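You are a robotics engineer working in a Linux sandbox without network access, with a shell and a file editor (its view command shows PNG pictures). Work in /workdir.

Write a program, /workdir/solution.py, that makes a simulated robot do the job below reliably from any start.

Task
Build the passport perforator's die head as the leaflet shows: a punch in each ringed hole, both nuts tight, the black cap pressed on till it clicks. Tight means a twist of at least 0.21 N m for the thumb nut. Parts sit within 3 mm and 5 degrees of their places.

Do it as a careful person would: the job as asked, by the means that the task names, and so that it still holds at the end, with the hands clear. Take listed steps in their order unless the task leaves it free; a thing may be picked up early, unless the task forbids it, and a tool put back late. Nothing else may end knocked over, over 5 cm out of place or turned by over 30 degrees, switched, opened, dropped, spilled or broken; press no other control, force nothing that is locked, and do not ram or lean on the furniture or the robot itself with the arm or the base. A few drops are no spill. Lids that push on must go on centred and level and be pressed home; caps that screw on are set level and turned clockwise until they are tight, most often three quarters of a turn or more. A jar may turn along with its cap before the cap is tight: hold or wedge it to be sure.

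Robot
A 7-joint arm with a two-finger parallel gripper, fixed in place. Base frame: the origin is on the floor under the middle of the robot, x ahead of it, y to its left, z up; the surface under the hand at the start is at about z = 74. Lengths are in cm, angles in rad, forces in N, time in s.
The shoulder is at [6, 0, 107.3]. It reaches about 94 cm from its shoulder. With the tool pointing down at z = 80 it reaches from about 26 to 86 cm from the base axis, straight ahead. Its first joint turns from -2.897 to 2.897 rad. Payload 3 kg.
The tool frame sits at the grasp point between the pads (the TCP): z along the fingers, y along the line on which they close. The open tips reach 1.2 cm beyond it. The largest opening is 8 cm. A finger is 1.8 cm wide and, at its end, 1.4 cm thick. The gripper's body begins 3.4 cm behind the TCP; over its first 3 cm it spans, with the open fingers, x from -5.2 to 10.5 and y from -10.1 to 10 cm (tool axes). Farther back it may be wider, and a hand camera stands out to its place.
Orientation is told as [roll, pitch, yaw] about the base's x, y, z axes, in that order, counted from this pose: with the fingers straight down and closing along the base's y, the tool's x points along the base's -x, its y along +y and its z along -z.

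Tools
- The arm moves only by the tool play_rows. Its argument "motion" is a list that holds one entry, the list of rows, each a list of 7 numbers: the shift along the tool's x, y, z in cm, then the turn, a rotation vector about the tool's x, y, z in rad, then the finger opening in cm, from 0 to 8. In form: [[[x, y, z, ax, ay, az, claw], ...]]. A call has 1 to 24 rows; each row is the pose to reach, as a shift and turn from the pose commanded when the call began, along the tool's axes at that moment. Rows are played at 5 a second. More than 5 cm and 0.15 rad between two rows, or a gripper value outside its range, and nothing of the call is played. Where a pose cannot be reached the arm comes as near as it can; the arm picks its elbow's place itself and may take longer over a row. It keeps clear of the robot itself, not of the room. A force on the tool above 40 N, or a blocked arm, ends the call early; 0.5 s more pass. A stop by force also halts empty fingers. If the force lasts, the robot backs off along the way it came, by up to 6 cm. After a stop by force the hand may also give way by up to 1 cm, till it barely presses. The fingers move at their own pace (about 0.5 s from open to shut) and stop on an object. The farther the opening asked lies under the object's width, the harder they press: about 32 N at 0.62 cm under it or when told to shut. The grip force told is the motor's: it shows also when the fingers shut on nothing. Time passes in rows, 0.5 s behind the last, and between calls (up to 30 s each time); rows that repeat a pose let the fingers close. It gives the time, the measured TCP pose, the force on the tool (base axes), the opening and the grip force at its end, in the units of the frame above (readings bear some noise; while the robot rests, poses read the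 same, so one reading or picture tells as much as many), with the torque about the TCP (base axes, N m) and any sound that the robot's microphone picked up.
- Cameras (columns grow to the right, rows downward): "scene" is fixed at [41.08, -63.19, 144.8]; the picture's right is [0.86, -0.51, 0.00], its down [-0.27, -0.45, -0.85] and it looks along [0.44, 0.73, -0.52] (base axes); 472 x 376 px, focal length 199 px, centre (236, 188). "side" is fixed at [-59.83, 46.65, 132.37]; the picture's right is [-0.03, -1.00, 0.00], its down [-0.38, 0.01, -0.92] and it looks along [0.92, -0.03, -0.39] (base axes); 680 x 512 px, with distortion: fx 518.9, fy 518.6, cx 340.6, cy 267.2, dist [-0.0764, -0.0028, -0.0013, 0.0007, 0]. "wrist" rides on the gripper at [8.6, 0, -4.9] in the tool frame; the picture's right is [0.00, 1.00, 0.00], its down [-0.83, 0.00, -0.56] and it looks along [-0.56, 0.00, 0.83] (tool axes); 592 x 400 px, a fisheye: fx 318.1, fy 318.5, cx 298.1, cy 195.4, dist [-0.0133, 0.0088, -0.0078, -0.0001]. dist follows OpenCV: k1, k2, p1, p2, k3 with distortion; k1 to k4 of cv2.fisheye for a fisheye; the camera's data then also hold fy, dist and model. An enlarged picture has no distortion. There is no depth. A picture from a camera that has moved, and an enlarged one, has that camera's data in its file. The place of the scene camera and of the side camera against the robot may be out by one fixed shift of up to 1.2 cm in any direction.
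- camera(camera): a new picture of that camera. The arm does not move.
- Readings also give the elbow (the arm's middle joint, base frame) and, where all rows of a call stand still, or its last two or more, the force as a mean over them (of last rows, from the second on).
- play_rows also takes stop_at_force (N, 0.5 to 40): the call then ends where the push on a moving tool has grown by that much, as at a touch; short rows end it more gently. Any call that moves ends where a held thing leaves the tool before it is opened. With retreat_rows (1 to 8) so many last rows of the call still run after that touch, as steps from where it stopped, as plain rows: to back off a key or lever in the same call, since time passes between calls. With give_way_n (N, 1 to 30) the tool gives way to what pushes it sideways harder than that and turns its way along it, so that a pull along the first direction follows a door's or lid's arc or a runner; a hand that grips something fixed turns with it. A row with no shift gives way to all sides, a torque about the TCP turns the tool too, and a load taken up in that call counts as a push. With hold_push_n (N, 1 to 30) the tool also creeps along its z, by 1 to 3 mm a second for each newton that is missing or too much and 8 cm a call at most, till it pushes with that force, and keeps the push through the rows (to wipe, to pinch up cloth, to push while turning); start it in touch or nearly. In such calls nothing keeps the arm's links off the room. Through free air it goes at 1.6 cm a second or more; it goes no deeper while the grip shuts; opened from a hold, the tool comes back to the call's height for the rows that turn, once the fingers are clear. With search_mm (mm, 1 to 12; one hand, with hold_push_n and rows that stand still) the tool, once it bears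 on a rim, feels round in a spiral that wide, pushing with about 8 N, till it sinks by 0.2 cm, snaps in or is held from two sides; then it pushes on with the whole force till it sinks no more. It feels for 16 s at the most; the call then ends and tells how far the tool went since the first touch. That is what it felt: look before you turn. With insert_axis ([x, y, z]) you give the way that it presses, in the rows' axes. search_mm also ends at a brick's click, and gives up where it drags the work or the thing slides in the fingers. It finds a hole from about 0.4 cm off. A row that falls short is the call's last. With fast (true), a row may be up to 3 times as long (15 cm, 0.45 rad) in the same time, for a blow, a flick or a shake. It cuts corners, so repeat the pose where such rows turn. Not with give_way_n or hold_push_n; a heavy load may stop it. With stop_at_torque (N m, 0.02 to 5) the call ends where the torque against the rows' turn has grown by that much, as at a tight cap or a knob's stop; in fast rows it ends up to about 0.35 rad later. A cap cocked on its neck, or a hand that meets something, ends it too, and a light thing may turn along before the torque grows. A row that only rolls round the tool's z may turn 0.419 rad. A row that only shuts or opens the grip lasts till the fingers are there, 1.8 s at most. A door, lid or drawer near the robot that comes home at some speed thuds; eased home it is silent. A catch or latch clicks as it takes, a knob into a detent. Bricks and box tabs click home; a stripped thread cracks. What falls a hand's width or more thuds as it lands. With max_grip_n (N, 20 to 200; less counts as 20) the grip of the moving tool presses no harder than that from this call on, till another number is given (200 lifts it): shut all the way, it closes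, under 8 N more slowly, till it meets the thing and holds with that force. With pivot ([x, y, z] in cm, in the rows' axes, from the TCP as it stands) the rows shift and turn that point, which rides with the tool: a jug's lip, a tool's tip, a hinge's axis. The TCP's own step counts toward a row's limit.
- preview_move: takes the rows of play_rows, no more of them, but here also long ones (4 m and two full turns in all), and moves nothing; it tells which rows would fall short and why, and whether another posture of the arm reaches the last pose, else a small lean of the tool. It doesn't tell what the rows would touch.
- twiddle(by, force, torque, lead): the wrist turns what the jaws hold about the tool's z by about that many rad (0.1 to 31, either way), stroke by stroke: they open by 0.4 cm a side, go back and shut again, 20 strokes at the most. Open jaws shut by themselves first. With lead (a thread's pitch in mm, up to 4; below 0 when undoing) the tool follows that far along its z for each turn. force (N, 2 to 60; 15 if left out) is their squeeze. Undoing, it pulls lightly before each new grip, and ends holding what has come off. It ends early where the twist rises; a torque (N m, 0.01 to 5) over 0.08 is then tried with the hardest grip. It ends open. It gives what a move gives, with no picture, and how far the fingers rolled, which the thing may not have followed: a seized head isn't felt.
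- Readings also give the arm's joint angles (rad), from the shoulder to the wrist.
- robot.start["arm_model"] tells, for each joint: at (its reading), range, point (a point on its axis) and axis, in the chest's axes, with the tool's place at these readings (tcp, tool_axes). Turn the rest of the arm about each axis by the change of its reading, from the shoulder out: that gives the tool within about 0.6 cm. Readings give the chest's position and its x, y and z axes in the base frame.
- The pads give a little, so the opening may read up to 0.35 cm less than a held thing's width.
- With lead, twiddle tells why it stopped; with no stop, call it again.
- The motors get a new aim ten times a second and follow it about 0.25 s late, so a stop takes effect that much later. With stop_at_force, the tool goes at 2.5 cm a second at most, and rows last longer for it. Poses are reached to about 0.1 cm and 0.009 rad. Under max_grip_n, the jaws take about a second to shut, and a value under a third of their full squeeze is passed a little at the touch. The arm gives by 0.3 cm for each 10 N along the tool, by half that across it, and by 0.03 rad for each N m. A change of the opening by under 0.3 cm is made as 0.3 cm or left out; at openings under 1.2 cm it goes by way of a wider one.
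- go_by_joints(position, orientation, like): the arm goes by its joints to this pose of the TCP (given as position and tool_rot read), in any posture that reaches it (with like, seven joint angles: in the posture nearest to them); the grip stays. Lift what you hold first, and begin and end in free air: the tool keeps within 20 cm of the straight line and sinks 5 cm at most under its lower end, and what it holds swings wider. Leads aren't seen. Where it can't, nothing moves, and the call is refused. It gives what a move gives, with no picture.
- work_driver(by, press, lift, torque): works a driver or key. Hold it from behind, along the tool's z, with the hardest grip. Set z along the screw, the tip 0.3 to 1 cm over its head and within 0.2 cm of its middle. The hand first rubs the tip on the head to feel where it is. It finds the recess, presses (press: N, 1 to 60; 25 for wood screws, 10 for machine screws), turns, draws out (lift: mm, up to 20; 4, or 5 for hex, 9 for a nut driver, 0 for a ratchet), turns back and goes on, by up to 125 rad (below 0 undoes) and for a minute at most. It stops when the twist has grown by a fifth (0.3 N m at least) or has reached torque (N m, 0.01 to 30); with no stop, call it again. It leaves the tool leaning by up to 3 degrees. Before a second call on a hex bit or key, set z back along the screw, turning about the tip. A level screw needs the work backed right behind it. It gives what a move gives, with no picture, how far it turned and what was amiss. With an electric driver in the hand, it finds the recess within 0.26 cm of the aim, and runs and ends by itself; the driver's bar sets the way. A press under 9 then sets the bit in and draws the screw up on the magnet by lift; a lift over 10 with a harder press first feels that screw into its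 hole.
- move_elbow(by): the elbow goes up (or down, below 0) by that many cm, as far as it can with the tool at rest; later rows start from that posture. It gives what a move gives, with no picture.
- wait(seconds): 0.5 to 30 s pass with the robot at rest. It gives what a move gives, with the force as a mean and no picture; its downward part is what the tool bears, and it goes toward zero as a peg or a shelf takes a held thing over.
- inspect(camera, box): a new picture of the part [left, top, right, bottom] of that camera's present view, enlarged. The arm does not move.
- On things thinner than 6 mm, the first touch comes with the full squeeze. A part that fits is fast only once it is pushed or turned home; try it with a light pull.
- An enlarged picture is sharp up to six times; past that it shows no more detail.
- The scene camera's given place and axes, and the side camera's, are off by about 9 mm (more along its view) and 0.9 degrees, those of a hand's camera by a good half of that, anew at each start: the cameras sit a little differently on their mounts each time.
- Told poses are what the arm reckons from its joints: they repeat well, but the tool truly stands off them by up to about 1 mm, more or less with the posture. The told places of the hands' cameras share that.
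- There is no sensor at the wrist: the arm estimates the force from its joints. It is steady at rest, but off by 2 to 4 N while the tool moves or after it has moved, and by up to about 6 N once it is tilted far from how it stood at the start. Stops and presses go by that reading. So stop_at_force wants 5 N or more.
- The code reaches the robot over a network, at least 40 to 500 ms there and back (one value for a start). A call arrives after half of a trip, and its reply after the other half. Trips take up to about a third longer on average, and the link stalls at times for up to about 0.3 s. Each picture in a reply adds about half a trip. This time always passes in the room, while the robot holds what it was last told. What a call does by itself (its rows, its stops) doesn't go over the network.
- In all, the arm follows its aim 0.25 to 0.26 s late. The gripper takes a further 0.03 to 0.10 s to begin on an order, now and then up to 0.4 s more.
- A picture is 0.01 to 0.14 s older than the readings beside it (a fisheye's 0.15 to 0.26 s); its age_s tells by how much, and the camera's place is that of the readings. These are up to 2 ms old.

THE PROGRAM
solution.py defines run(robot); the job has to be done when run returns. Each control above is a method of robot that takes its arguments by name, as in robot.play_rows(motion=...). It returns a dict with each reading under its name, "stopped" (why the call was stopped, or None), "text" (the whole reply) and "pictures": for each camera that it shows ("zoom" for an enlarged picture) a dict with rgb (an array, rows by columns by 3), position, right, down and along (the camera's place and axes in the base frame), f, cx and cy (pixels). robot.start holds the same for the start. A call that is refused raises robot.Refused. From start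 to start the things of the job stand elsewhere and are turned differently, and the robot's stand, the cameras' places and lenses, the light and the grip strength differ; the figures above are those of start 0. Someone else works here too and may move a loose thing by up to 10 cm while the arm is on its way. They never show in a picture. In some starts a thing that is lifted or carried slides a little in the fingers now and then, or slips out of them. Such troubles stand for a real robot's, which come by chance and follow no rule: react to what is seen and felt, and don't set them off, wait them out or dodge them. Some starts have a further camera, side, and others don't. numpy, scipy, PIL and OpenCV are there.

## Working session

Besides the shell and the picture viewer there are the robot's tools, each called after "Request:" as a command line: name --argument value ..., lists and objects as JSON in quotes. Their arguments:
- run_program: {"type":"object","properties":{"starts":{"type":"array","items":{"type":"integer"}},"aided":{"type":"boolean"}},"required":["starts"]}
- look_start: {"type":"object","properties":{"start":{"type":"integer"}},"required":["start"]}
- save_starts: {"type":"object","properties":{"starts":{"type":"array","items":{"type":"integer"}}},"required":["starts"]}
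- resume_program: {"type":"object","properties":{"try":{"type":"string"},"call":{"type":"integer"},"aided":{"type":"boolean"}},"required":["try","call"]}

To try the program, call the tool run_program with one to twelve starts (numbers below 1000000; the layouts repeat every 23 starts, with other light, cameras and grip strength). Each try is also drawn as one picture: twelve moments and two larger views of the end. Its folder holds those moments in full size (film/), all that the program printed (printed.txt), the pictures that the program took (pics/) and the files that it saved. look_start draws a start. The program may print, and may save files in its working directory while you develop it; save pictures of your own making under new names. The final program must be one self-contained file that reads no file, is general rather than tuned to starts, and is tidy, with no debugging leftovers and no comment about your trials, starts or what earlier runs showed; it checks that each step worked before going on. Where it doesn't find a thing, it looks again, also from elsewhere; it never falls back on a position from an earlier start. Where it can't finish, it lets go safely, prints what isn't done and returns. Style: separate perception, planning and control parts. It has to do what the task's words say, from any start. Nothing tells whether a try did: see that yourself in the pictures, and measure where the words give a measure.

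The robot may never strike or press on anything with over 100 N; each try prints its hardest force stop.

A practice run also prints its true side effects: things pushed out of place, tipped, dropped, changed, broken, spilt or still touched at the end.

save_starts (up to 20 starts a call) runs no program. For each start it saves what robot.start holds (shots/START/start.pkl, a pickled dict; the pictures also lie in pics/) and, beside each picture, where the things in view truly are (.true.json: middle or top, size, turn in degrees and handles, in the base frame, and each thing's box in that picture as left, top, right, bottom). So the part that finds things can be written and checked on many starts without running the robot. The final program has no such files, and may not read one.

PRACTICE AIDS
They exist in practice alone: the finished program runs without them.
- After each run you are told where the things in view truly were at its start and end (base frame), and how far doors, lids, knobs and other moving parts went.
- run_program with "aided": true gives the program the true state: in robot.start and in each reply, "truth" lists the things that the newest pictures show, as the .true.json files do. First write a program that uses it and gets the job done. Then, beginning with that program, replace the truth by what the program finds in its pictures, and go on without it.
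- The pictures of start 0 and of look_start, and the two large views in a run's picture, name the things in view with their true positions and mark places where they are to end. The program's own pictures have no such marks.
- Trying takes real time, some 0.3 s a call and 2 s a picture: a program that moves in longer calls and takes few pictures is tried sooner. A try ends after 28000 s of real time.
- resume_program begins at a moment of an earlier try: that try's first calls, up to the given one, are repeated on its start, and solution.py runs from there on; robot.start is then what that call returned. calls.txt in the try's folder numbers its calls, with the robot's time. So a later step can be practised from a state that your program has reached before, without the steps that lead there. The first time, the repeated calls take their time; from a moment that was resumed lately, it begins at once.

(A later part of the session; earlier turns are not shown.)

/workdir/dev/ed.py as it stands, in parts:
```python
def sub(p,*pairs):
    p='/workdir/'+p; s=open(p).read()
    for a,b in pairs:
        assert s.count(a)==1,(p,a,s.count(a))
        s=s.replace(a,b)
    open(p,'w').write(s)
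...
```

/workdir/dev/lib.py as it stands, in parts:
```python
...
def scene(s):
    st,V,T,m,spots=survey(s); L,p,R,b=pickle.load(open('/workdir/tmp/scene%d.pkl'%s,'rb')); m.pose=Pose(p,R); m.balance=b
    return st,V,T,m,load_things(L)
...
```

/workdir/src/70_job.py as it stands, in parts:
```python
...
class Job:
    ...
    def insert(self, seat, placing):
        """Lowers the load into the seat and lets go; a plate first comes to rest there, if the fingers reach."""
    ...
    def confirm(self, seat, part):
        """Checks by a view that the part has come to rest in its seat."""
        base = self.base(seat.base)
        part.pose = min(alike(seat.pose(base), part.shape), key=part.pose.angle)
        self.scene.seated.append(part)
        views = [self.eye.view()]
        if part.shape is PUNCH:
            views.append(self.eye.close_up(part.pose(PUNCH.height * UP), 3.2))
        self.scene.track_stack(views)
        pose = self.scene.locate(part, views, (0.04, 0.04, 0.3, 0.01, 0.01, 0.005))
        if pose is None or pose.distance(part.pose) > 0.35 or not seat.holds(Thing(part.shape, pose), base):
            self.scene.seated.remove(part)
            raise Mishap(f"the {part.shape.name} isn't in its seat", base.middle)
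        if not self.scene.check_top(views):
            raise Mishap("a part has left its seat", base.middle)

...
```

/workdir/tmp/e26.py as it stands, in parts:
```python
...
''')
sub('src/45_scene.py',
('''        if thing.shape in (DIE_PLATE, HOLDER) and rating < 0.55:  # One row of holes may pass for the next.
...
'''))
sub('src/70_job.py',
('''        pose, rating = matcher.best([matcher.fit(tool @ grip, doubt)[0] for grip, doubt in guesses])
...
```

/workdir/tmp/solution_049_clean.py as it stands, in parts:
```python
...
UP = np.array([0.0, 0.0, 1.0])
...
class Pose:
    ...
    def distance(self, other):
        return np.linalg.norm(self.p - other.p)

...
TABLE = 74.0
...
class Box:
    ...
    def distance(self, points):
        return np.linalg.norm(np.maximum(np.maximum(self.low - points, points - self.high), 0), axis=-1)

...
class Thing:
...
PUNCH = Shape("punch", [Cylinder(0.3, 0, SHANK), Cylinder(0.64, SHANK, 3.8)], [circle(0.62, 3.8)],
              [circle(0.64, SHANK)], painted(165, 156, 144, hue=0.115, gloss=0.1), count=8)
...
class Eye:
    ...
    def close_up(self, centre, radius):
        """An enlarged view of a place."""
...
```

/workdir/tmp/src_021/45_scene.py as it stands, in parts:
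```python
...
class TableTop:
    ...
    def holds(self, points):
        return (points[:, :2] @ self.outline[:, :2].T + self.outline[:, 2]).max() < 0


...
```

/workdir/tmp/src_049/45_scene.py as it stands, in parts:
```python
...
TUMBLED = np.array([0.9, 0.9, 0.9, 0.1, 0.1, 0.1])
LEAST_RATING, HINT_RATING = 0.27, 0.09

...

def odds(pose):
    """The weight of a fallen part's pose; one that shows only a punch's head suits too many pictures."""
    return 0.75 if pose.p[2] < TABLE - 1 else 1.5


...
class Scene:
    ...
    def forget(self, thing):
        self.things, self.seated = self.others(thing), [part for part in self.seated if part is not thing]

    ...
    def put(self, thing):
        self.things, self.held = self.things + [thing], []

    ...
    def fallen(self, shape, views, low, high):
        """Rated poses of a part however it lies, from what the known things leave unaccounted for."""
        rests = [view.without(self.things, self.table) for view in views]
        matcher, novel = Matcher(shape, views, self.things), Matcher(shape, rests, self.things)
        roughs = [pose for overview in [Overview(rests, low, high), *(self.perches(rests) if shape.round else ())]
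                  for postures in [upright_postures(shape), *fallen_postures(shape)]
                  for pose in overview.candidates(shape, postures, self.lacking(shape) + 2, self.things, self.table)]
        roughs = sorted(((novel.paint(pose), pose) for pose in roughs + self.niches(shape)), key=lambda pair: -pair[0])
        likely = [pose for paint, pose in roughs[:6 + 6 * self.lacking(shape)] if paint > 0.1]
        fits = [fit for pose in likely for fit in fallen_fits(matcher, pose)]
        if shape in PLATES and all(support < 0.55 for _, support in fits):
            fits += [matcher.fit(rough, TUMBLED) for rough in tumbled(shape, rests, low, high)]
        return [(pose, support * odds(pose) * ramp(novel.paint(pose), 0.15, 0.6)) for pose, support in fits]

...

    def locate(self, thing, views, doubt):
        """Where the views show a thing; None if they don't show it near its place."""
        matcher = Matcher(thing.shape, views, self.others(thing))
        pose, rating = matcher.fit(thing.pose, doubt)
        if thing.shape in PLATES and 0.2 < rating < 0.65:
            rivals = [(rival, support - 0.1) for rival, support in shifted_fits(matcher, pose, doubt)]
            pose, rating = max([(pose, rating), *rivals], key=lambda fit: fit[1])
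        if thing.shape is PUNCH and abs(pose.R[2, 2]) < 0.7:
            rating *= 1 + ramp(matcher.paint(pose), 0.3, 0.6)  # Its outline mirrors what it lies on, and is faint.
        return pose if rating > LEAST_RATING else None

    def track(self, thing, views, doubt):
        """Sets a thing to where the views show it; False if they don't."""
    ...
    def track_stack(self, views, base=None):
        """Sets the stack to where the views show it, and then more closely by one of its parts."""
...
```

```bash
cd /workdir && cat dev/corpus.py; ls runs | tail -16; for s in 3 13 20; do echo == $s; grep -n "DROP\|RATED.*true \[(\|revised\|MISHAP" runs/050_start$s/trace.txt | cut -c1-230 | head -40; done
```

```text
"revise states of earlier tries as offline cases"
from lib import *
_L={}
def log(run):
    if run not in _L: _L.clear(); _L[run]=rec.load('/workdir/runs/'+run)
    return _L[run]
def states(run,kind='revise'): return [s for s in rec.load('/workdir/runs/'+run,'states.pkl') if s['kind']==kind]
def rebuild(run,S):
    L=log(run); m=Mount(toolpose(L[0][2]),rec.unpack(L[1][2])['pictures']['wrist']); m.pose=Pose(*S['mount'][:2]); m.balance=S['mount'][2]
    sc=Scene(); sc.things=load_things(S['things']); sc.seated=[sc.things[i] for i in S['seated']]; sc.table=TableTop.__new__(TableTop); vars(sc.table).update(S['table'])
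    if 'cloud' not in S['table']:
        g=np.stack(np.meshgrid(*[np.arange(a,b,.4) for a,b in zip(sc.table.low,sc.table.high)]),-1).reshape(-1,2); g=g[(g@sc.table.outline[:,:2].T+sc.table.outline[:,2]).max(1)<0]; g=np.vstack([g[ConvexHull(g).vertices],g[::11]]); sc.table.cloud=np.c_[g,np.full(len(g),TABLE)]
    load=None
    if S['load']: t,p,R,w=S['load']; load=Load(load_things([t])[0],Pose(p,R),w); sc.held=[load.thing]
    V=[]; T=[]
    for c in S.get('views',[]):
        last=[r for n,kw,r,t in L[:c] if 'position' in r][-1]; V.append(View(list(rec.unpack(L[c][2])['pictures'].values())[0],toolpose(last),last['finger_gap'],m,load))
        for x in L[c][2].get('truth') or []:
            if not any(y['name']==x['name'] and np.linalg.norm(np.subtract(y['centre'],x['centre']))<.3 for y in T): T.append(x)
    return sc,V,T,m
def unknown(sc,T):
    "true things that the scene doesn't have"
    return [x for x in T if x['name'] in NAME and NAME[x['name']] is not SHOE and not any(np.linalg.norm(t.middle-x['centre'])<.6 for t in sc.all(NAME[x['name']]))]
049_start105
049_start106
049_start107
049_start108
049_start109
049_start110
049_start111
049_start112
049_start113
049_start114
050_start0
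050_start1
050_start13
050_start2
050_start20
050_start3
== 3
11:  47   95.0     MISHAP the die plate slipped out of the fingers
22:  58  116.7    revised: gone | new die plate@[21.76 58.06 75.25]T0.10 err [ 0.04 -0.02 -0.05] | missing []
58:  82  174.9     MISHAP the spring isn't in its place
68:  91  193.5    revised: gone | new spring@[50.   48.82 74.  ] err [-0.   -0.08  0.05] | missing []
82: 100  220.9     MISHAP the spring slipped out of the fingers
97: 110  237.7    revised: gone | new spring@[52.37 55.85 75.  ]T1.57 err [-0.07  0.02  0.1 ] | missing []
249: 216  472.6   DROP toppled 1.4499964314149312
253: 218  472.6    RATED 0.20 0.40 0.34 true [([35.7, 31.1, 80.4], 82)]
283: 233  507.8    MISHAP a part has left its seat
295: 242  525.5    revised: gone | new punch@[35.17 29.27 80.16]T1.45 err [-0.02 -0.01 -0.01] | missing []
378: 303  656.8   DROP toppled 1.4495179763307484
382: 305  656.8    RATED 0.19 0.30 0.26 true [([40.2, 35.2, 80.4], 84)]
384: 305  656.8    MISHAP the punch isn't in its seat
397: 314  675.4    revised: gone punch@[41.28 34.89 77.1 ] | new punch@[38.36 35.82 80.14]T1.45 err [-0.05  0.03 -0.04] | missing []
484: 377  809.2   DROP toppled 1.4455854265912125
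488: 379  809.2    RATED 0.21 0.22 0.26 true [([39.5, 36.0, 80.4], 82)]
490: 379  809.2    MISHAP the punch isn't in its seat
502: 388  827.4    revised: gone punch@[40.63 37.69 77.09] | new punch@[38.18 34.47 80.81]T1.66 err [-0.11 -0.08  0.25] | missing []
544: 417  925.0    RATED 0.15 0.39 0.49 true [([39.8, 38.0, 81.1], 40)]
546: 417  925.0    MISHAP the punch isn't in its seat
558: 426  942.3    revised: gone punch@[40.6  37.66 77.13] | new punch@[40.34 37.6  78.59]T0.13 err [ 0.76 -0.48 -0.62] | missing []
602: 459 1024.2    MISHAP the punch doesn't go home
623: 471 1037.2    RATED 0.35 0.54 0.49 true [([39.5, 38.0, 81.2], 28)]
652: 486 1068.5    MISHAP a part has left its seat
663: 495 1085.8    revised: gone | new punch@[39.84 37.52 78.78]T0.12 err [ 0.54 -0.37 -0.53] | missing []
670: 498 1097.8     MISHAP the punch isn't in its place
682: 507 1114.5    revised: gone | new punch@[39.93 37.65 78.84]T0.07 err [ 0.56 -0.32 -0.47] | missing []
688: 510 1127.9     MISHAP the punch isn't in its place
700: 519 1145.3    revised: gone | new punch@[39.96 37.68 78.79]T0.07 err [ 0.59 -0.31 -0.52] | missing []
707: 522 1158.2     MISHAP the punch isn't in its place
719: 531 1175.3    revised: gone | new punch@[39.83 37.75 78.83]T0.11 err [ 0.53 -0.28 -0.48] | missing []
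747: 552 1229.2    MISHAP the punch doesn't go home
768: 568 1260.2    MISHAP the punch doesn't go home
811: 595 1314.1     MISHAP the punch isn't in its place
821: 604 1333.4    revised: gone | new punch@[37.43 40.71 74.3 ]T1.45 err [-0.03 -0.01  0.03] | missing []
874: 643 1415.0   DROP toppled 1.4520607365619953
878: 645 1415.0    RATED 0.38 0.52 0.47 true [([40.2, 41.6, 80.4], 82)]
880: 645 1415.0    MISHAP the punch isn't in its seat
892: 656 1437.8    revised: gone punch@[39.71 40.2  77.09] | new punch@[40.77 43.39 80.1 ]T1.45 err [ 0.04 -0.02 -0.07] | missing []
== 13
152: 135  303.6   DROP toppled 1.4560793707305504
156: 137  303.6    RATED 0.21 0.17 0.16 true [([30.4, 54.6, 80.4], 82)]
158: 137  303.6    MISHAP the punch isn't in its seat
172: 147  326.1    revised: gone | new | missing []
203: 165  360.8    RATED 0.34 0.70 0.54 true [([31.0, 54.2, 80.4], 82)]
206: 165  360.8    MISHAP a part has left its seat
217: 174  380.1    revised: gone | new punch@[31.72 55.97 80.19]T1.45 err [0.02 0.02 0.01] | missing []
270: 209  465.2   DROP toppled 1.4478214445146715
274: 211  465.2    RATED 0.31 0.54 0.44 true [([30.7, 54.6, 80.4], 84)]
330: 248  544.4   DROP toppled 1.4479822233771535
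334: 250  544.4    RATED 0.35 0.45 0.38 true [([33.4, 54.7, 80.4], 82)]
337: 250  544.4    MISHAP a part has left its seat
346: 259  566.6    revised: gone | new punch@[32.07 56.14 80.18]T1.45 err [0.06 0.16 0.01] punch@[29.31 55.85 80.18]T1.45 err [-0.03  0.06  0.01] | missing []
368: 278  618.8     MISHAP the punch slipped out of the fingers
379: 288  639.3    revised: gone | new | missing ['punch']
391: 301  665.3     revised: gone | new | missing ['punch']
402: 310  693.7    revised: gone | new | missing ['punch']
415: 323  720.4     revised: gone | new | missing ['punch']
449: 361  782.7    revised: gone punch@[29.24 55.74 80.18]T1.45 | new punch@[31.68 53.88 77.12] err [ 0.88 -0.72 -1.38] | missing ['punch']
462: 376  837.9     revised: gone | new punch@[29.38 53.09 81.22]T1.72 err [ 0.1  -0.08 -0.16] | missing []
471: 383  910.9      MISHAP the fingers didn't shut on the punch
481: 393  933.1    revised: gone | new | missing ['punch']
492: 402  957.4    revised: gone | new | missing ['punch']
504: 415  983.2     revised: gone | new | missing ['punch']
537: 453 1048.6    revised: gone | new punch@[ 0.46 52.53 74.3 ]T1.45 err [0.02 0.13 0.03] | missing []
619: 512 1190.8   DROP toppled 1.447085319110508
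623: 514 1190.8    RATED 0.27 -0.07 0.26 true [([34.5, 49.6, 80.4], 82)]
625: 514 1190.8    MISHAP the punch isn't in its seat
637: 525 1216.4    revised: gone punch@[35.52 48.4  77.09] | new punch@[32.92 50.59 80.15]T1.45 err [-0.01 -0.06 -0.02] | missing []
696: 567 1311.2    MISHAP a part has left its seat
706: 577 1333.0    revised: gone | new punch@[29.8  55.36 80.11]T1.45 err [-0.05  0.04 -0.06] | missing []
== 20
194: 163  330.4   DROP toppled 1.4545286189439095
198: 165  330.4    RATED 0.17 0.19 0.18 true [([51.1, 40.6, 80.4], 84)]
200: 165  330.4    MISHAP the punch isn't in its seat
212: 174  349.9    revised: gone punch@[50.15 40.09 77.15] | new punch@[52.86 41.47 80.23]T1.45 err [0.08 0.02 0.06] | missing []
297: 231  472.6   DROP toppled 1.458122093950556
301: 233  472.6    RATED 0.30 0.34 0.35 true [([49.9, 44.6, 80.4], 84)]
333: 253  505.7    MISHAP a part has left its seat
345: 263  525.3    revised: gone | new punch@[50.35 57.18 74.3 ]T1.45 err [ 0.09 -0.03  0.03] | missing []
401: 299  611.3   DROP toppled 1.4538872434146337
405: 301  611.3    RATED 0.26 0.49 0.38 true [([47.2, 44.6, 80.4], 84)]
439: 319  641.6    MISHAP the punch can't be grasped
451: 329  666.4    revised: gone | new | missing []
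455: 329  666.4    MISHAP the punch can't be grasped
467: 339  690.8    revised: gone | new | missing []
471: 339  690.8    MISHAP the punch can't be grasped
483: 349  715.2    revised: gone | new | missing []
487: 349  715.2    MISHAP the punch can't be grasped
499: 359  739.8    revised: gone | new | missing []
503: 359  739.8    MISHAP the punch can't be grasped
515: 369  764.3    revised: gone | new | missing []
519: 369  764.3    MISHAP the punch can't be grasped
531: 379  788.7    revised: gone | new | missing []
535: 379  788.7    MISHAP the punch can't be grasped
547: 389  812.8    revised: gone | new | missing []
551: 389  812.8    MISHAP the punch can't be grasped
```

```bash
cd /workdir && cat src/55_plan.py
```

```text
ROUND_GRIPS = {SPRING: [(1.9, 2.0), (0.6, 2.0)], PUNCH: [(3.3, 1.3)], NUT: [(1.05, 2.8)], CAP: [(1.05, 2.8)],
               BACKING_PLATE: [(1.33, 1.6)]}
FINGER_ROOM = 1.0
HOVER = 6.0
LEAST_DOWN = 0.3


@dataclass
class Grasp:
    """A hand pose at a part, and the part's width there; in a rough grasp the part may turn between the pads."""
    tool: Pose
    width: float
    rough: bool = False

    def fits(self, gap):
        """Whether fingers that have shut to this gap hold the part."""
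        return (0.25 if self.rough else self.width - 0.4) < gap < self.width + 0.3


@dataclass
class Load:
    """A part in the hand; the grip is its pose in the tool's frame, and misses count the failed goes at its seat."""
    thing: Thing
    grip: Pose
    width: float
    misses: int = 0

    @property
    def upside_down(self):
        """Whether it is the backing plate, held from its underside; it is then stood on end to fall face up."""
        return self.thing.shape is BACKING_PLATE and self.grip.R[2, 2] > 0.5

    def retreat(self, tool):
        """The shift by which the hand leaves it on the table: up, or back from under a plate that leans on it."""
        return -11 * tool.R[:, 2] if self.upside_down else HOVER * UP


@dataclass
class Placing:
    """A pose for the load, and how far over it the fingers have to let go."""
    goal: Pose
    drop: float


def cheapest(options, further_cost):
    """Of (cost, option) pairs, the best with the further cost added, and its whole cost."""
    best, least = None, np.inf
    for cost, option in sorted(options, key=lambda pair: pair[0]):
        if cost >= least - 0.15:
            break
        cost += further_cost(option)
        if cost < least:
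            best, least = option, cost
    return best, least


def slant_cost(axes, camera_dip=0.65):
    """A cost for a hand that doesn't point down, the more so with the camera low."""
    if axes[2, 2] > -LEAST_DOWN or axes[2, 0] < -camera_dip:
        return np.inf
    return np.arccos(min(1, -axes[2, 2])) * 2.2 + 1.2 * max(0, -axes[2, 0]) + 2 * abs(axes[2, 1])


def round_grasps(thing, fineness=1):
    """Grasps across a round part, with their costs; a plate is taken by its shank only at need."""
    first = np.arctan2(thing.pose.R[2, 1], thing.pose.R[2, 0])
    standing = abs(thing.pose.R[2, 2]) > 0.9
    rolls = (0, -0.15, 0.15) if standing and thing.shape in (SPRING, NUT, CAP) else (0,)
    yaws, pitches = (np.linspace(0, 2 * np.pi, count * fineness, endpoint=False) for count in (24, 48))
    for yaw, pitch, roll in itertools.product(first + yaws, pitches, rolls):
        axes = hand_axes(yaw, pitch, roll)
        world = thing.pose.R @ axes
        if slant_cost(world) == np.inf or abs(world[2, 1]) > 0.45:
            continue
        asides = (0, 0.45 * np.sign(world[2, 0])) if abs(world[2, 0]) > 0.2 else (0,)
        for (height, width), depth, aside in itertools.product(ROUND_GRIPS[thing.shape], (0.4, 0.6, 0.8, 1.05), asides):
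            cost = slant_cost(world) + 8 * abs(roll) + depth + 2 * abs(aside) + 4 * (thing.shape in PLATES)
            yield cost, Grasp(thing.pose @ Pose(height * UP - axes @ (-aside, 0, depth), axes), width)


def rough_grasps(thing):
    """Grasps from any side, to take a small part out from between others, with their costs."""
    cloud, axis = thing.cloud(), thing.pose.R[:, 2]
    first, least_share = np.arctan2(axis[1], axis[0]), 0.8 if thing.shape is PUNCH else 0.96
    for skew, pitch in itertools.product(np.arange(48) * np.pi / 24, np.arange(-0.6, 0.61, 0.1)):
        axes, ahead = hand_axes(first + skew, pitch), hand_axes(first + skew)[:, 0]
        lowest = cloud[:, 2].min() + 1.2 * np.cos(pitch) + 0.9 * abs(np.sin(pitch))
        cost = 9 + slant_cost(axes) + 1.5 * abs(np.sin(2 * skew)) * np.hypot(*axis[:2])
        for aside, lift in itertools.product(np.arange(-1.6, 1.61, 0.4), (0.08, 0.3, 0.6)):
            tool = Pose((*(thing.middle + aside * ahead - 0.7 * axes[:, 2])[:2], lowest + lift), axes)
            x, y, z = tool.inverse()(cloud).T
            between, pinched = y[abs(x) < 1.0], y[(abs(x) < 0.75) & (z < 1.0)]
            if len(pinched) > 0.08 * len(y) and np.ptp(pinched) > least_share * np.ptp(between):
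                centred = tool.shifted(axes[:, 1] * (between.min() + between.max()) / 2)
                yield cost - 3 * len(pinched) / len(y), Grasp(centred, np.ptp(between), rough=True)


def imbalance(along, pitch=0.0):
    """A cost for holding a plate off its middle, where its weight may turn it, the more so in the pads' corners."""
    lever = abs(along) * (1 + 3 * abs(pitch))
    return 0.12 * lever ** 2 + 1.5 * max(0, lever - 1.5)


def flat_grasps(thing):
    """Grasps across a plate's width, with their costs; the hand may be more upright than the plate."""
    thickness = thing.shape.solids[0].high[2]
    lying = thing.pose if thing.pose.R[2, 2] > 0 else turned_over(thing.pose, thing.shape)
    slant = np.arcsin(lying.R[2, 1])
    rolls = np.linspace(0, -slant, int(abs(slant) / 0.045) + 1)
    for end, pitch, roll in itertools.product((0, np.pi), np.arange(-0.75, 0.76, 0.15), rolls):
        axes = turn((roll, 0, 0)) @ hand_axes(end, pitch)
        tips = 1.2 * np.cos(pitch) + 0.9 * abs(np.sin(pitch)) - PLATE_WIDTH / 2 * abs(np.sin(roll))
        for along, bite in itertools.product(np.arange(-6.5, 6.6, 0.5), {thickness - 0.13, 0.47, 0.36, 0.27}):
            cost = 1.5 * abs(pitch) + 4 * abs(roll) + imbalance(along, pitch) + 0.6 / bite
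            yield cost, Grasp(lying @ Pose((along, 0, thickness - bite + tips), axes), PLATE_WIDTH)


def face_grasps(thing):
    """Grasps by the faces of a plate that stands on a long edge, with their costs."""
    thickness, upper = thing.shape.solids[0].high[2], np.sign(thing.pose.R[2, 1])
    for end, pitch, roll in itertools.product((0, np.pi), (-0.3, 0, 0.3), np.arange(-0.45, 0.46, 0.15)):
        axes = turn((roll - upper * np.pi / 2, 0, 0)) @ hand_axes(end, pitch)
        for along, depth in itertools.product(range(-6, 7), (-0.3, 0.2, 0.7)):
            cost = slant_cost(thing.pose.R @ axes) + 4 * abs(roll) + imbalance(along) + 3 - depth
            place = (along, upper * (PLATE_WIDTH / 2 - depth), thickness / 2)
            yield cost, Grasp(thing.pose @ Pose(place, axes), thickness)


def grasps(thing, cramped=False):
    """All grasps of a part, with their costs; for a cramped place there are more, and rough ones too."""
    across = partial(round_grasps, fineness=3 if cramped else 1)
    if thing.shape.round:
        families = [across, rough_grasps] if cramped else [across]
    elif thing.shape is BACKING_PLATE and thing.pose.tilt < 2:
        families = [across, flat_grasps, face_grasps]
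    else:
        families = [flat_grasps, face_grasps]
    return [(cost, grasp) for family in families for cost, grasp in family(thing) if grasp.tool.R[2, 2] < -LEAST_DOWN]


def release_tilts(shape):
    """How a part may be tipped about its x and y when it is let go on the table, and its tilt at rest then."""
    if shape in PLATES:
        return [(0, 0, 0), (0.25, 0, 0), (0, 0.45, 0), (0, 0.9, 0), (1.15, 0, 0), (0, 1.2, 0), (0, 1.35, 0)]
    if shape is PUNCH:
        lying = RESTING_TILTS[PUNCH][0]
        return [(0, 0, 0), (lying, 0, lying), (lying + 0.8, 0, lying)]
    return [(rest + extra, 0, rest) for rest in [0, *RESTING_TILTS[shape]] for extra in (0, 0.22)]


def squeezed(grip, shape):
    """The grip once the pads have squared and centred the part."""
    axis = grip.R[:, 2]
    squared = unit(axis * ([0, 1, 0] if abs(axis[1]) > 0.7 else [1, 0, 1]))
    grip = Pose(R=turn(np.cross(axis, squared))) @ grip
    return grip.shifted([0, -grip(UP * shape.height / 2)[1], 0])


def end_on(grip, shape):
    """Whether a part is a punch that is held so that its head hides its shank from the camera."""
    return shape is PUNCH and grip.R[:, 2] @ unit(CAMERA_PLACE - grip(SHANK * UP)) > 0.96


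def touching(spot, axes):
    """The pose in which the shut fingers touch a spot with the lowest part of their tips."""
    return Pose(spot, axes) @ Pose((*np.clip(8 * axes[2, :2], -1, 1) * (0.9, 1.4), -1.2))


def box_gaps(boxes, points):
    """The distance of each point (a column) from the nearest box."""
    beyond = (np.maximum(box.low[:, None] - points, points - box.high[:, None]) for box in boxes)
    return np.sqrt(np.min([(np.maximum(way, 0) ** 2).sum(0) for way in beyond], axis=0))


BODY_BOXES = [box.grown(0.25) for box in HAND_BOXES]
BODY_CORNERS = np.vstack([box.corners() for box in BODY_BOXES])


def hand_height(tool, gap, load=None):
    """How far the hand, with its load if given, is over the table."""
    x, y, z = abs(tool.R[2])
    lowest = min((BODY_CORNERS @ tool.R[2]).min(), -0.9 * x - (gap / 2 + 1.45) * y - 1.2 * z)
    if load:
        lowest = min(lowest, (load.grip(load.thing.shape.cloud) @ tool.R[2]).min())
    return tool.p[2] + lowest - TABLE


class Planner:
    """Finds hand poses and paths that the arm reaches and that keep clear of the given things."""

    EASY_REACH = 80.0
    SHUT_FINGER = finger_boxes(0)[1::2]
    LEAFLET_FACE = np.unique(Box((-21.6, 21.6), (-0.1, -0.1), (0.2, 31.0)).surface(0.7), axis=0)

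    def __init__(self, kinematics, things, start):
        self.kinematics, self.things, self.start = kinematics, things, start
        clouds = [thing.pose(self.LEAFLET_FACE) if thing.shape is LEAFLET else thing.cloud() for thing in things]
        self.points = np.ascontiguousarray(np.vstack(clouds).T)
        self.tree = cKDTree(self.points.T)

    def clearance(self, tool, gap, enough):
        """The least room between the hand and any thing, as far as it is less than enough."""
        x, y, z = local = tool.R.T @ (self.points - tool.p[:, None])
        np.abs(y, out=y)
        by_body = (z < enough - 3.1) & (y < enough + 10.7) & (x > -5.8 - enough) & (x < enough + 11.8)
        by_fingers = (z < enough + 1.2) & (y < enough + gap / 2 + 2.8) & (abs(x) < enough + 1.1)
        return min(box_gaps(BODY_BOXES, local[:, by_body]).min(initial=enough),
                   box_gaps(self.SHUT_FINGER, local[:, by_fingers] - [[0], [gap / 2], [0]]).min(initial=enough))

    def load_clearance(self, tool, load, enough):
        local = (tool @ load.grip).inverse()(self.points.T)
        near = local[abs(local).max(1) < load.thing.shape.radius + load.thing.shape.height + enough]
        return min(solid.distance(near).min(initial=enough) for solid in load.thing.shape.solids)

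    def room(self, tool, gap, load, enough=2.2):
        """The least room round the hand and its load, if it has one."""
        return min(self.clearance(tool, gap, enough), self.load_clearance(tool, load, enough) if load else enough)

    def strain(self, tool):
        """A cost for the arm's posture; infinite where it doesn't reach or the forearm comes near anything."""
        joints = self.kinematics.solve(tool)
        if joints is None:
            return np.inf
        forearm = np.linspace(*self.kinematics.forward(joints)[1][[3, 5]], 6)
        if forearm[:, 2].min() < TABLE + 9 or self.tree.query(forearm, distance_upper_bound=7.8)[0].min() < np.inf:
            return np.inf
        stretch = ramp(joints[3], 0.95, self.kinematics.ELBOW_BEND)
        return 0.8 * stretch + 0.5 * ramp(abs(joints[2]), 0.2, 0.9) + 0.5 * ramp(abs(joints[4]), 0.5, 2.0)

    def travel(self, tool):
        return 0.06 * abs(self.kinematics.spin(tool) - self.kinematics.spin(self.start))

    def descent_cost(self, tool, gap, rise):
        """A cost for coming straight down to a pose; infinite where that can't be done."""
        height = hand_height(tool, gap)
        if height < 0.04 or (room := self.clearance(tool, gap, 0.8)) < 0.06:
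            return np.inf
        room = min(room, *(self.clearance(tool.raised(lift), gap, 0.8) for lift in (1.2, rise / 2, rise)))
        if room < 0.06 or (strain := self.strain(tool)) == np.inf:
            return np.inf
        return 0.25 / room - 0.25 / 0.8 + 2 * ramp(height, 0.11, 0.04) + strain + self.strain(tool.raised(rise)) / 2

    def grasp(self, thing, use_cost, tried=(), cramped=False):
        """The best grasp, or None, and its cost.

        use_cost rates a load for what follows; hand poses that were tried count against like ones.
        """
        uses, least_gap = {}, 0.12 if thing.shape.round else 0.25

        def repeats(tool):
            return sum(tool.distance(pose) + 3 * tool.angle(pose) < 1.5 for pose in tried)

        def further_cost(grasp):
            grip = grasp.tool.inverse() @ thing.pose
            gap = grasp.width + FINGER_ROOM
            kind = tuple(np.round([*grip.p, *grip.R[:, 2], 0 if thing.shape.round else grip.R[0, 0]], 2))
            if uses.get(kind) == np.inf or (cost := self.descent_cost(grasp.tool, gap, HOVER)) == np.inf:
                return np.inf
            if kind not in uses:
                passed = np.vstack([grip(thing.shape.cloud) - lift * grasp.tool.R[2] for lift in (0, 0.7, 1.4)])
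                fits = box_gaps(finger_boxes(gap)[:2] + BODY_BOXES, passed.T).min() > least_gap
                uses[kind] = use_cost(Load(thing, grip, grasp.width)) if fits else np.inf
            return cost + uses[kind]

        options = [(cost + self.travel(g.tool) + repeats(g.tool), g) for cost, g in grasps(thing, cramped)]
        return cheapest(options, further_cost)

    def placing(self, load, goals, entry, most_drop):
        """The best way to bring the load straight down to one of the goals, or None, and its cost."""
        back, gap = load.grip.inverse(), load.width + FINGER_ROOM

        def further_cost(placing):
            return self.descent_cost((placing.goal @ back).raised(placing.drop), gap, entry - placing.drop + 2.5)

        slant = partial(slant_cost, camera_dip=1.0) if load.upside_down else slant_cost
        costs = [(slant(goal.R @ back.R) + self.travel(goal @ back), goal) for goal in goals]
        drops = np.arange(0, most_drop + 0.01, 0.15)
        options = [(cost + 0.5 * drop, Placing(goal, drop)) for cost, goal in costs for drop in drops]
        return cheapest(options, further_cost)

    def stowings(self, load, spots):
        """Ways to set the load down on the spots, the most upright first: each its tilt, placing and resting pose."""
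        shape = load.thing.shape
        for tilt, lean, rest in release_tilts(shape):
            yaws = np.arange(0, 2 * np.pi, np.pi / 4 if shape.round else np.pi) if tilt + lean else [0]
            for spot, yaw in itertools.product(spots, yaws):
                fall = shape.bounds.high[0] * (1 - np.cos(lean)) + 3.0 * load.upside_down
                tipped = spot @ resting(shape, tilt, yaw, lean).shifted(fall * turn(yaw * UP)[:, 0])
                placing, _ = self.placing(load, alike(tipped, shape, 24), 3.5, 0.6)
                tool = placing and placing.goal @ load.grip.inverse()
                if placing and self.descent_cost(tool.shifted(load.retreat(tool)), load.width, 0) < np.inf:
                    yield tilt + lean, placing, spot @ resting(shape, rest, yaw)

    def slides(self, plate, table):
        """Shifts after which a plate lies flat and can be grasped, with their costs; they may push loose parts."""
        flat = Thing(plate.shape, Pose.level(*plate.middle[:2], TABLE, plate.pose.yaw))
        handiest = [grasp.tool for _, grasp in sorted(flat_grasps(flat), key=lambda option: option[0])[:80:2]]
        gap = PLATE_WIDTH + 2 * FINGER_ROOM
        loose = {thing for thing in self.things
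                 if thing.shape.round or (thing.shape in PLATES and thing.pose.p[2] < TABLE + 1.6)}
        for heading in flat.pose.yaw + np.arange(16) * np.pi / 8:
            met = set()
            for length in np.arange(1.0, 14.1):
                shift = length * turn(heading * UP)[:, 0]
                met |= {thing for thing in self.things if thing.reached(plate.pose(plate.shape.core) + shift, 0.15)}
                if met - loose or table.inset(flat.cloud() + shift) < 0:
                    break
                standing = [thing for thing in self.things if thing not in met]
                if any(thing.reached(flat.cloud() + shift, -0.2) for thing in standing):
                    continue
                after = Planner(self.kinematics, standing, self.start)
                if any(after.descent_cost(tool.shifted(shift), gap, HOVER) < np.inf for tool in handiest):
                    yield 0.2 * length + 2 * len(met), shift
                    break

    def dragging(self, plate, table):
        """The best way to drag a plate free with the shut fingers on it, or None: their pose and the shift."""
        cloud = plate.cloud()
        top = cloud[np.linalg.norm((cloud - plate.middle)[:, :2], axis=1) < 1.3][:, 2].max()
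        touches = [Pose((*plate.middle[:2], top), hand_axes(plate.pose.yaw + yaw, pitch)) @ Pose(-1.3 * UP)
                   for yaw in np.arange(8) * np.pi / 4 for pitch in (0, -0.25, 0.25, -0.5, 0.5)]
        options = [(cost + slant_cost(tool.R), (tool, shift))
                   for cost, shift in self.slides(plate, table) for tool in touches]
        return cheapest(options, lambda way: self.drag_cost(*way, top - TABLE - plate.shape.height))[0]

    def hauling(self, plate):
        """The best way to drag a plate nearer by its rim when its middle is too far off, or None; as for dragging."""
        def excess(point):
            return max(0, self.kinematics.polar(Pose(point))[0] - self.EASY_REACH)

        bearing, thickness = self.kinematics.bearing(plate.middle), plate.shape.solids[0].high[2]
        outward, across, _ = turn(bearing * UP).T
        rim = plate.pose(joined(rectangle(PLATE_LENGTH / 2 - 0.8, PLATE_WIDTH / 2 - 0.8, thickness))[0][::3])
        touches = sorted(((excess(spot) + 0.4 * abs((spot - plate.middle) @ across) + 2 * abs(spin),
                           touching(spot, hand_axes(bearing + np.pi, pitch) @ turn(spin * UP)))
                          for spot in rim for pitch in (0.3, 0.5, 0.65, 0.8) for spin in np.arange(-1.6, 1.7, 0.4)),
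                         key=lambda touch: touch[0])
        touches = list(itertools.islice((way for way in touches if self.descent_cost(way[1], 0, HOVER) < np.inf), 12))
        options = []
        for heading in np.arange(-1.2, 1.21, 0.2):
            for length in np.arange(1.0, 12.1):
                shift = -length * turn(heading * UP) @ outward
                if any(thing.reached(plate.cloud() + shift + 0.2 * UP, 0) for thing in self.things):
                    break
                if (gain := excess(plate.middle) - excess(plate.middle + shift)) > 0.9:
                    options += [(cost + 0.3 * length - gain, (tool, shift)) for cost, tool in touches]
        return cheapest(options, lambda way: self.drag_cost(*way, 0))[0] if plate.pose.tilt < 0.45 else None

    def drag_cost(self, tool, shift, sink):
        """A cost for the shut fingers' way from a pose along a shift, at the end of which they may have sunk."""
        return sum(self.descent_cost(tool.shifted(way), 0, HOVER) for way in (0, shift / 2, shift - sink * UP)) / 3

    def route(self, end, gap, load=None):
        """Poses from the start to the end, clear of everything; or None."""
        direct = self.arch(self.start, end, gap, load)
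        if direct:
            return direct
        first, last = (self.sidestep(pose, gap, load) for pose in (self.start, end))
        middle = self.arch(first, last, gap, load)
        return middle and straight(self.start, first) + middle + straight(last, end)

    def sidestep(self, pose, gap, load):
        """A pose to which the hand can go straight from this one, and that has the most room over it."""
        needed = min(self.room(pose, gap, load), 1.0) - 0.1

        def cost(near):
            steps = straight(pose, near, 1.0)
            if self.strain(near) == np.inf or any(self.room(step, gap, load) < needed for step in steps):
                return np.inf
            return 0.05 * pose.distance(near) - min(self.room(near.raised(lift), gap, load) for lift in range(0, 19, 3))

        shifts = [shift for reach in (3, 6, 10) for shift in circle(reach, 0, count=10)[0]]
        return min([pose, *map(pose.shifted, shifts)], key=cost)

    def arch(self, start, end, gap, load):
        """Poses from one to another that go up, over or round everything, and down; or None."""
        kinematics = self.kinematics
        first, last = kinematics.polar(start), kinematics.polar(end)
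        lowest = max(pose.p[2] + 5.0 - hand_height(pose, gap, load) for pose in (start, end))
        level, widest = max(first[2], last[2], lowest), max(first[0], last[0])
        ends = [(pose, min(self.room(pose, gap, load), 1.0) - 0.1) for pose in (start, end)]

        def passable(pose):
            needed = min(2.2, *(0.8 * end_room + 0.25 * pose.distance(near) for near, end_room in ends))
            return self.room(pose, gap, load) >= needed and hand_height(pose, gap, load) > 0.5

        def via(polar, rise, pull, righted):
            radius, bearing, _, spin, *slant = polar
            turned = [np.clip(spin, kinematics.low[6], kinematics.high[6])] if righted else [spin, *slant]
            return kinematics.from_polar(max(min(radius, widest - pull), 38 + righted), bearing, level + rise, *turned)

        for detour in sorted(itertools.product((0, 2, 5, 9, 15, 24), (0, 6, 13, 21, 30), (0, 7)), key=sum):
            vias = [via(first, *detour), via(last, *detour)]
            legs = [(a, b) for a, b in zip([start, *vias], [*vias, end]) if a.distance(b) + a.angle(b) > 0.01]
            path = [pose for a, b in legs for pose in kinematics.sweep(a, b) + [b]] or [end]
            if all(map(passable, path)) and all(self.strain(pose) < np.inf for pose in vias + path[1::3]):
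                return path
        return None

    def headroom(self, joints, goal, gap, load):
        """How far the hand has to go up before the arm may change its posture; None if that doesn't help."""
        path = [self.kinematics.forward(between)[0] for between in np.linspace(joints, goal, 8)]
        for lift in (0, 3, 6, 10, 15):
            lifted = (pose.raised(lift) for pose in path)
            if all(self.room(pose, gap, load) > 1.8 and hand_height(pose, gap, load) > 1.8 for pose in lifted):
                return lift
        return None

    def viewpoints(self, centre, distance, gap):
        """Hand poses from which the camera sees a place from several sides."""
        poses = []
        for spin, lean in ((-3.0, 0.15), (-1.5, 0.4), (0.0, 0.45), (1.4, 0.35)):
            axes = hand_axes(self.kinematics.bearing(centre) - spin, CAMERA_SLANT - lean)
            pose = Pose(centre - axes @ (CAMERA_PLACE + distance * CAMERA_AHEAD), axes)
            inward = unit((self.kinematics.points[0] - centre) * [1, 1, 0])
            for pull, rise in ((0, 0), (-8, 0), (7, 3), (14, 6), (21, 9)):
                near = pose.shifted(inward * pull + UP * rise)
                if self.strain(near) < 0.8 and self.clearance(near, gap, 2.0) > 1.9:
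                    poses.append(near)
                    break
        return poses if self.kinematics.spin(self.start) < -0.8 else poses[::-1]

    def free_spots(self, shape, table, near):
        """Level poses on the table with room round them for a part and the fingers, the handiest first."""
        outline = shape.bounds.grown(2.5).surface(1.5)
        outline = outline[outline[:, 2] == outline[:, 2].min()]
        taken = cKDTree(self.points[:2].T)
        bearings = self.kinematics.bearing(near) + np.arange(-1.2, 1.21, 0.06)
        yaws = (0,) if shape.round else np.arange(4) * np.pi / 4
        spots = [Pose.level(*self.kinematics.from_polar(radius, bearing, 0, 0).p[:2], TABLE, bearing + yaw)
                 for radius in range(42, 75, 4) for bearing in bearings for yaw in yaws]
        spots.sort(key=lambda spot: np.linalg.norm(spot.p - near))
        return (spot for spot in spots
                if table.inset(spot(outline)) > 0 and taken.query(spot(outline)[:, :2])[0].min() > 1.2)
```

```bash
cd /workdir && cp -r src tmp/src_050 && python - <<'EOF'
import sys; sys.path.insert(0,'dev')
from ed import sub
sub('src/45_scene.py',
('''def odds(pose):
    """The weight of a fallen part's pose; one that shows only a punch's head suits too many pictures."""
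    return 0.75 if pose.p[2] < TABLE - 1 else 1.5
''','''def odds(shape, pose):
    """The weight of a fallen part's pose; one that shows only a punch's head suits too many pictures."""
    return 0.8 if shape is PUNCH and pose.tilt < 0.3 else 1.5
'''),
("support * odds(pose) * ramp","support * odds(shape, pose) * ramp"),
('''    def locate(self, thing, views, doubt):
''','''    def locate(self, thing, views, doubt, least=LEAST_RATING):
'''),
("        return pose if rating > LEAST_RATING else None\n\n    def track","        return pose if rating > least else None\n\n    def track"),
("LEAST_RATING, HINT_RATING = 0.27, 0.09","SURE_RATING, LEAST_RATING, HINT_RATING = 0.62, 0.27, 0.09"),
)
sub('src/70_job.py',
('''        """Checks by a view that the part has come to rest in its seat."""
        base = self.base(seat.base)
''','''        """Checks that the part has come to rest in its seat; a punch by a close-up, as it may lie on its ring."""
        base, small = self.base(seat.base), part.shape is PUNCH
'''),
('''        if part.shape is PUNCH:
            views.append(self.eye.close_up(part.pose(PUNCH.height * UP), 3.2))
        self.scene.track_stack(views)
        pose = self.scene.locate(part, views, (0.04, 0.04, 0.3, 0.01, 0.01, 0.005))
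        if pose is None or pose.distance(part.pose) > 0.35 or not seat.holds(Thing(part.shape, pose), base):
            self.scene.seated.remove(part)
''','''        if small:
            views.append(self.eye.close_up(part.pose(PUNCH.height * UP), 3.2))
        self.scene.track_stack(views)
        least = SURE_RATING if small else LEAST_RATING
        pose = self.scene.locate(part, views[-1:], (0.04, 0.04, 0.3, 0.01, 0.01, 0.005), least)
        if pose is None or pose.distance(part.pose) > 0.35 or not seat.holds(Thing(part.shape, pose), base):
            self.scene.forget(part)
            if not small:
                self.scene.put(part)
'''))
EOF
cat dev/lib.py | head -40; sed -n 536,560p runs/050_start3/trace.txt | cut -c1-220
```

```text
"dev: the program's modules plus helpers"
import sys,glob,time,pickle; sys.path.insert(0,'/workdir/dev')
from data import *
for _f in sorted(glob.glob('/workdir/src/[1-9]*.py')): exec(compile(open(_f).read(),_f,'exec'))
np.set_printoptions(precision=3,suppress=True,linewidth=200)
def toolpose(r): return Pose(r['position'],Rotation.from_euler('xyz',r['tool_rot']).as_matrix()@FINGERS_DOWN)
def survey(s,cal=True):
    st,S,T=shots(rundir(s)); m=Mount(toolpose(st),st['pictures']['wrist']); V=[View(p,toolpose(r),r['finger_gap'],m) for p,r in S]; spots=None
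    if cal:
        f='/workdir/tmp/cal%d.pkl'%s
        try: p,R,spots=pickle.load(open(f,'rb')); m.pose=Pose(p,R)
        except FileNotFoundError: spots=calibrate(m,V[:24]); pickle.dump((m.pose.p,m.pose.R,spots),open(f,'wb'))
    return st,V,T,m,spots
NAME={'die shoe':SHOE,'die plate':DIE_PLATE,'punch holder':HOLDER,'backing plate':BACKING_PLATE,'die punch':PUNCH,'urethane spring':SPRING,'thumb nut':NUT,'strike cap':CAP,'punch block':BLOCK,'die plate rest':REST}
def err(t,T):
    mid=t.pose(UP*(4.5 if t.shape is SHOE else t.shape.height/2)); c=[mid-x['centre'] for x in T if NAME.get(x['name']) is t.shape]
    return min(c,key=np.linalg.norm) if c else None
def dump_things(L): return [(t.shape.name,t.pose.p,t.pose.R) for t in L]
def load_things(L):
    S={s.name:s for s in list(NAME.values())+[LEAFLET]}; return [Thing(S[n],Pose(p,R)) for n,p,R in L]
def scene(s):
    st,V,T,m,spots=survey(s); L,p,R,b=pickle.load(open('/workdir/tmp/scene%d.pkl'%s,'rb')); m.pose=Pose(p,R); m.balance=b
    return st,V,T,m,load_things(L)
def draw(view,things,scale=2,box=None,col=(255,0,255)):
    im=cv2.resize(view.rgb,None,fx=scale,fy=scale,interpolation=cv2.INTER_CUBIC)
    for t in things:
        S=Sighting(view,t.shape,t.pose,[o for o in things if o is not t])
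        for u in (S.pixels+.5)*scale-.5: cv2.circle(im,(int(u[0]*16),int(u[1]*16)),12,col,-1,cv2.LINE_AA,4)
    if box is not None:
        c,h=box; u=((view.pixels(np.array(c,float))+.5)*scale).astype(int); h=int(h*scale); im=cv2.copyMakeBorder(im,h,h,h,h,cv2.BORDER_CONSTANT)[max(0,u[1]):u[1]+2*h,max(0,u[0]):u[0]+2*h]
    return Image.fromarray(im)
def best_view(V,c):
    c=np.array(c,float); return min((v for v in V if v.lens.covers(v.pixels(c),60) and v.shows(c[None])[0]),key=lambda v:np.linalg.norm(v.camera.p-c))
def layout(s):
    st,K,tb=pickle.load(open('/workdir/tmp/layouts.pkl','rb'))[s]; table=TableTop.__new__(TableTop); vars(table).update(tb)
    return Kinematics(st),load_things(K),table
 411  916.0    feel e [0.04 0.05 0.94] stopped in row 3: the force on the tool changed by
 411  916.0    > wiggle 0.18
 413  922.7    feel e [-0.02 -0.09  0.03] 
 413  922.7    > release [0. 0. 4.]
 414  923.7     fingers 2.4947344605877717 2.53
 415  925.0   > confirm punch[ 2.1  0.  -1.8] punch@[40.64 37.43 78.07]
 417  925.0    fit stack 0.64 d [-0.01  0.13  0.03] [-0.  0. -0.] err [-0.01  0.07  0.03]
 417  925.0    stack die shoe [39.69 35.76 74.03] 1.120 err [-0.01  0.07  0.03]
 417  925.0    RATED 0.15 0.39 0.49 true [([39.8, 38.0, 81.1], 40)]
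 417  925.0    fit punch 0.49 d [ 0.07 -0.08 -0.39] [ 0.02  0.02 -0.  ] err [-0.59  2.55 -0.36]
 417  925.0    MISHAP the punch isn't in its seat
 417  925.0  > recover [39.69 35.77 79.43]
 418  926.7   > look_round [39.69 35.77 79.43]
 419  929.8    went [37.83 36.96 93.7 ]/[-0.58  0.24  0.  ] e [-0.03 -0.02  0.01] q [-0.13  2.38  0.35  1.12]
 421  933.9    went [36.92 32.82 93.4 ]/[0.82 0.15 0.  ] e [0.01 0.   0.02] q [-0.09  2.44  0.   -0.01]
 423  938.0    went [41.77 33.44 93.51]/[2.32 0.2  0.  ] e [-0.04 -0.03 -0.05] q [-0.05  2.4  -0.29 -1.3 ]
 425  942.3    went [38.49 34.81 93.78]/[-2.47  0.45  0.  ] e [0.02 0.02 0.02] q [-0.1   2.7  -0.61 -2.48]
 426  942.3    fit stack 0.64 d [-0.02  0.02 -0.03] [ 0. -0. -0.] err [-0.04  0.07 -0.03]
 426  942.3    stack die shoe [39.66 35.78 73.97] 1.118 err [-0.04  0.07 -0.03]
 426  942.3    fit punch 0.61 d [-0.   -0.01  0.  ] [0. 0. 0.] err [ 0.03 -0.03  0.  ]
 426  942.3    fit punch 0.59 d [ 0.02 -0.01  0.  ] [0. 0. 0.] err [0.01 0.03 0.  ]
 426  942.3    fit punch 0.20 d [-0.16 -0.04  0.  ] [0. 0. 0.] err [ 0.64 -0.39 -2.07]
 426  942.3    revised: gone punch@[40.6  37.66 77.13] | new punch@[40.34 37.6  78.59]T0.13 err [ 0.76 -0.48 -0.62] | missing []
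 426  942.3  > fill punch[ 2.1  0.  -1.8]
 426  942.3    > pick punch@[40.34 37.6  78.59]T0.13 .
```

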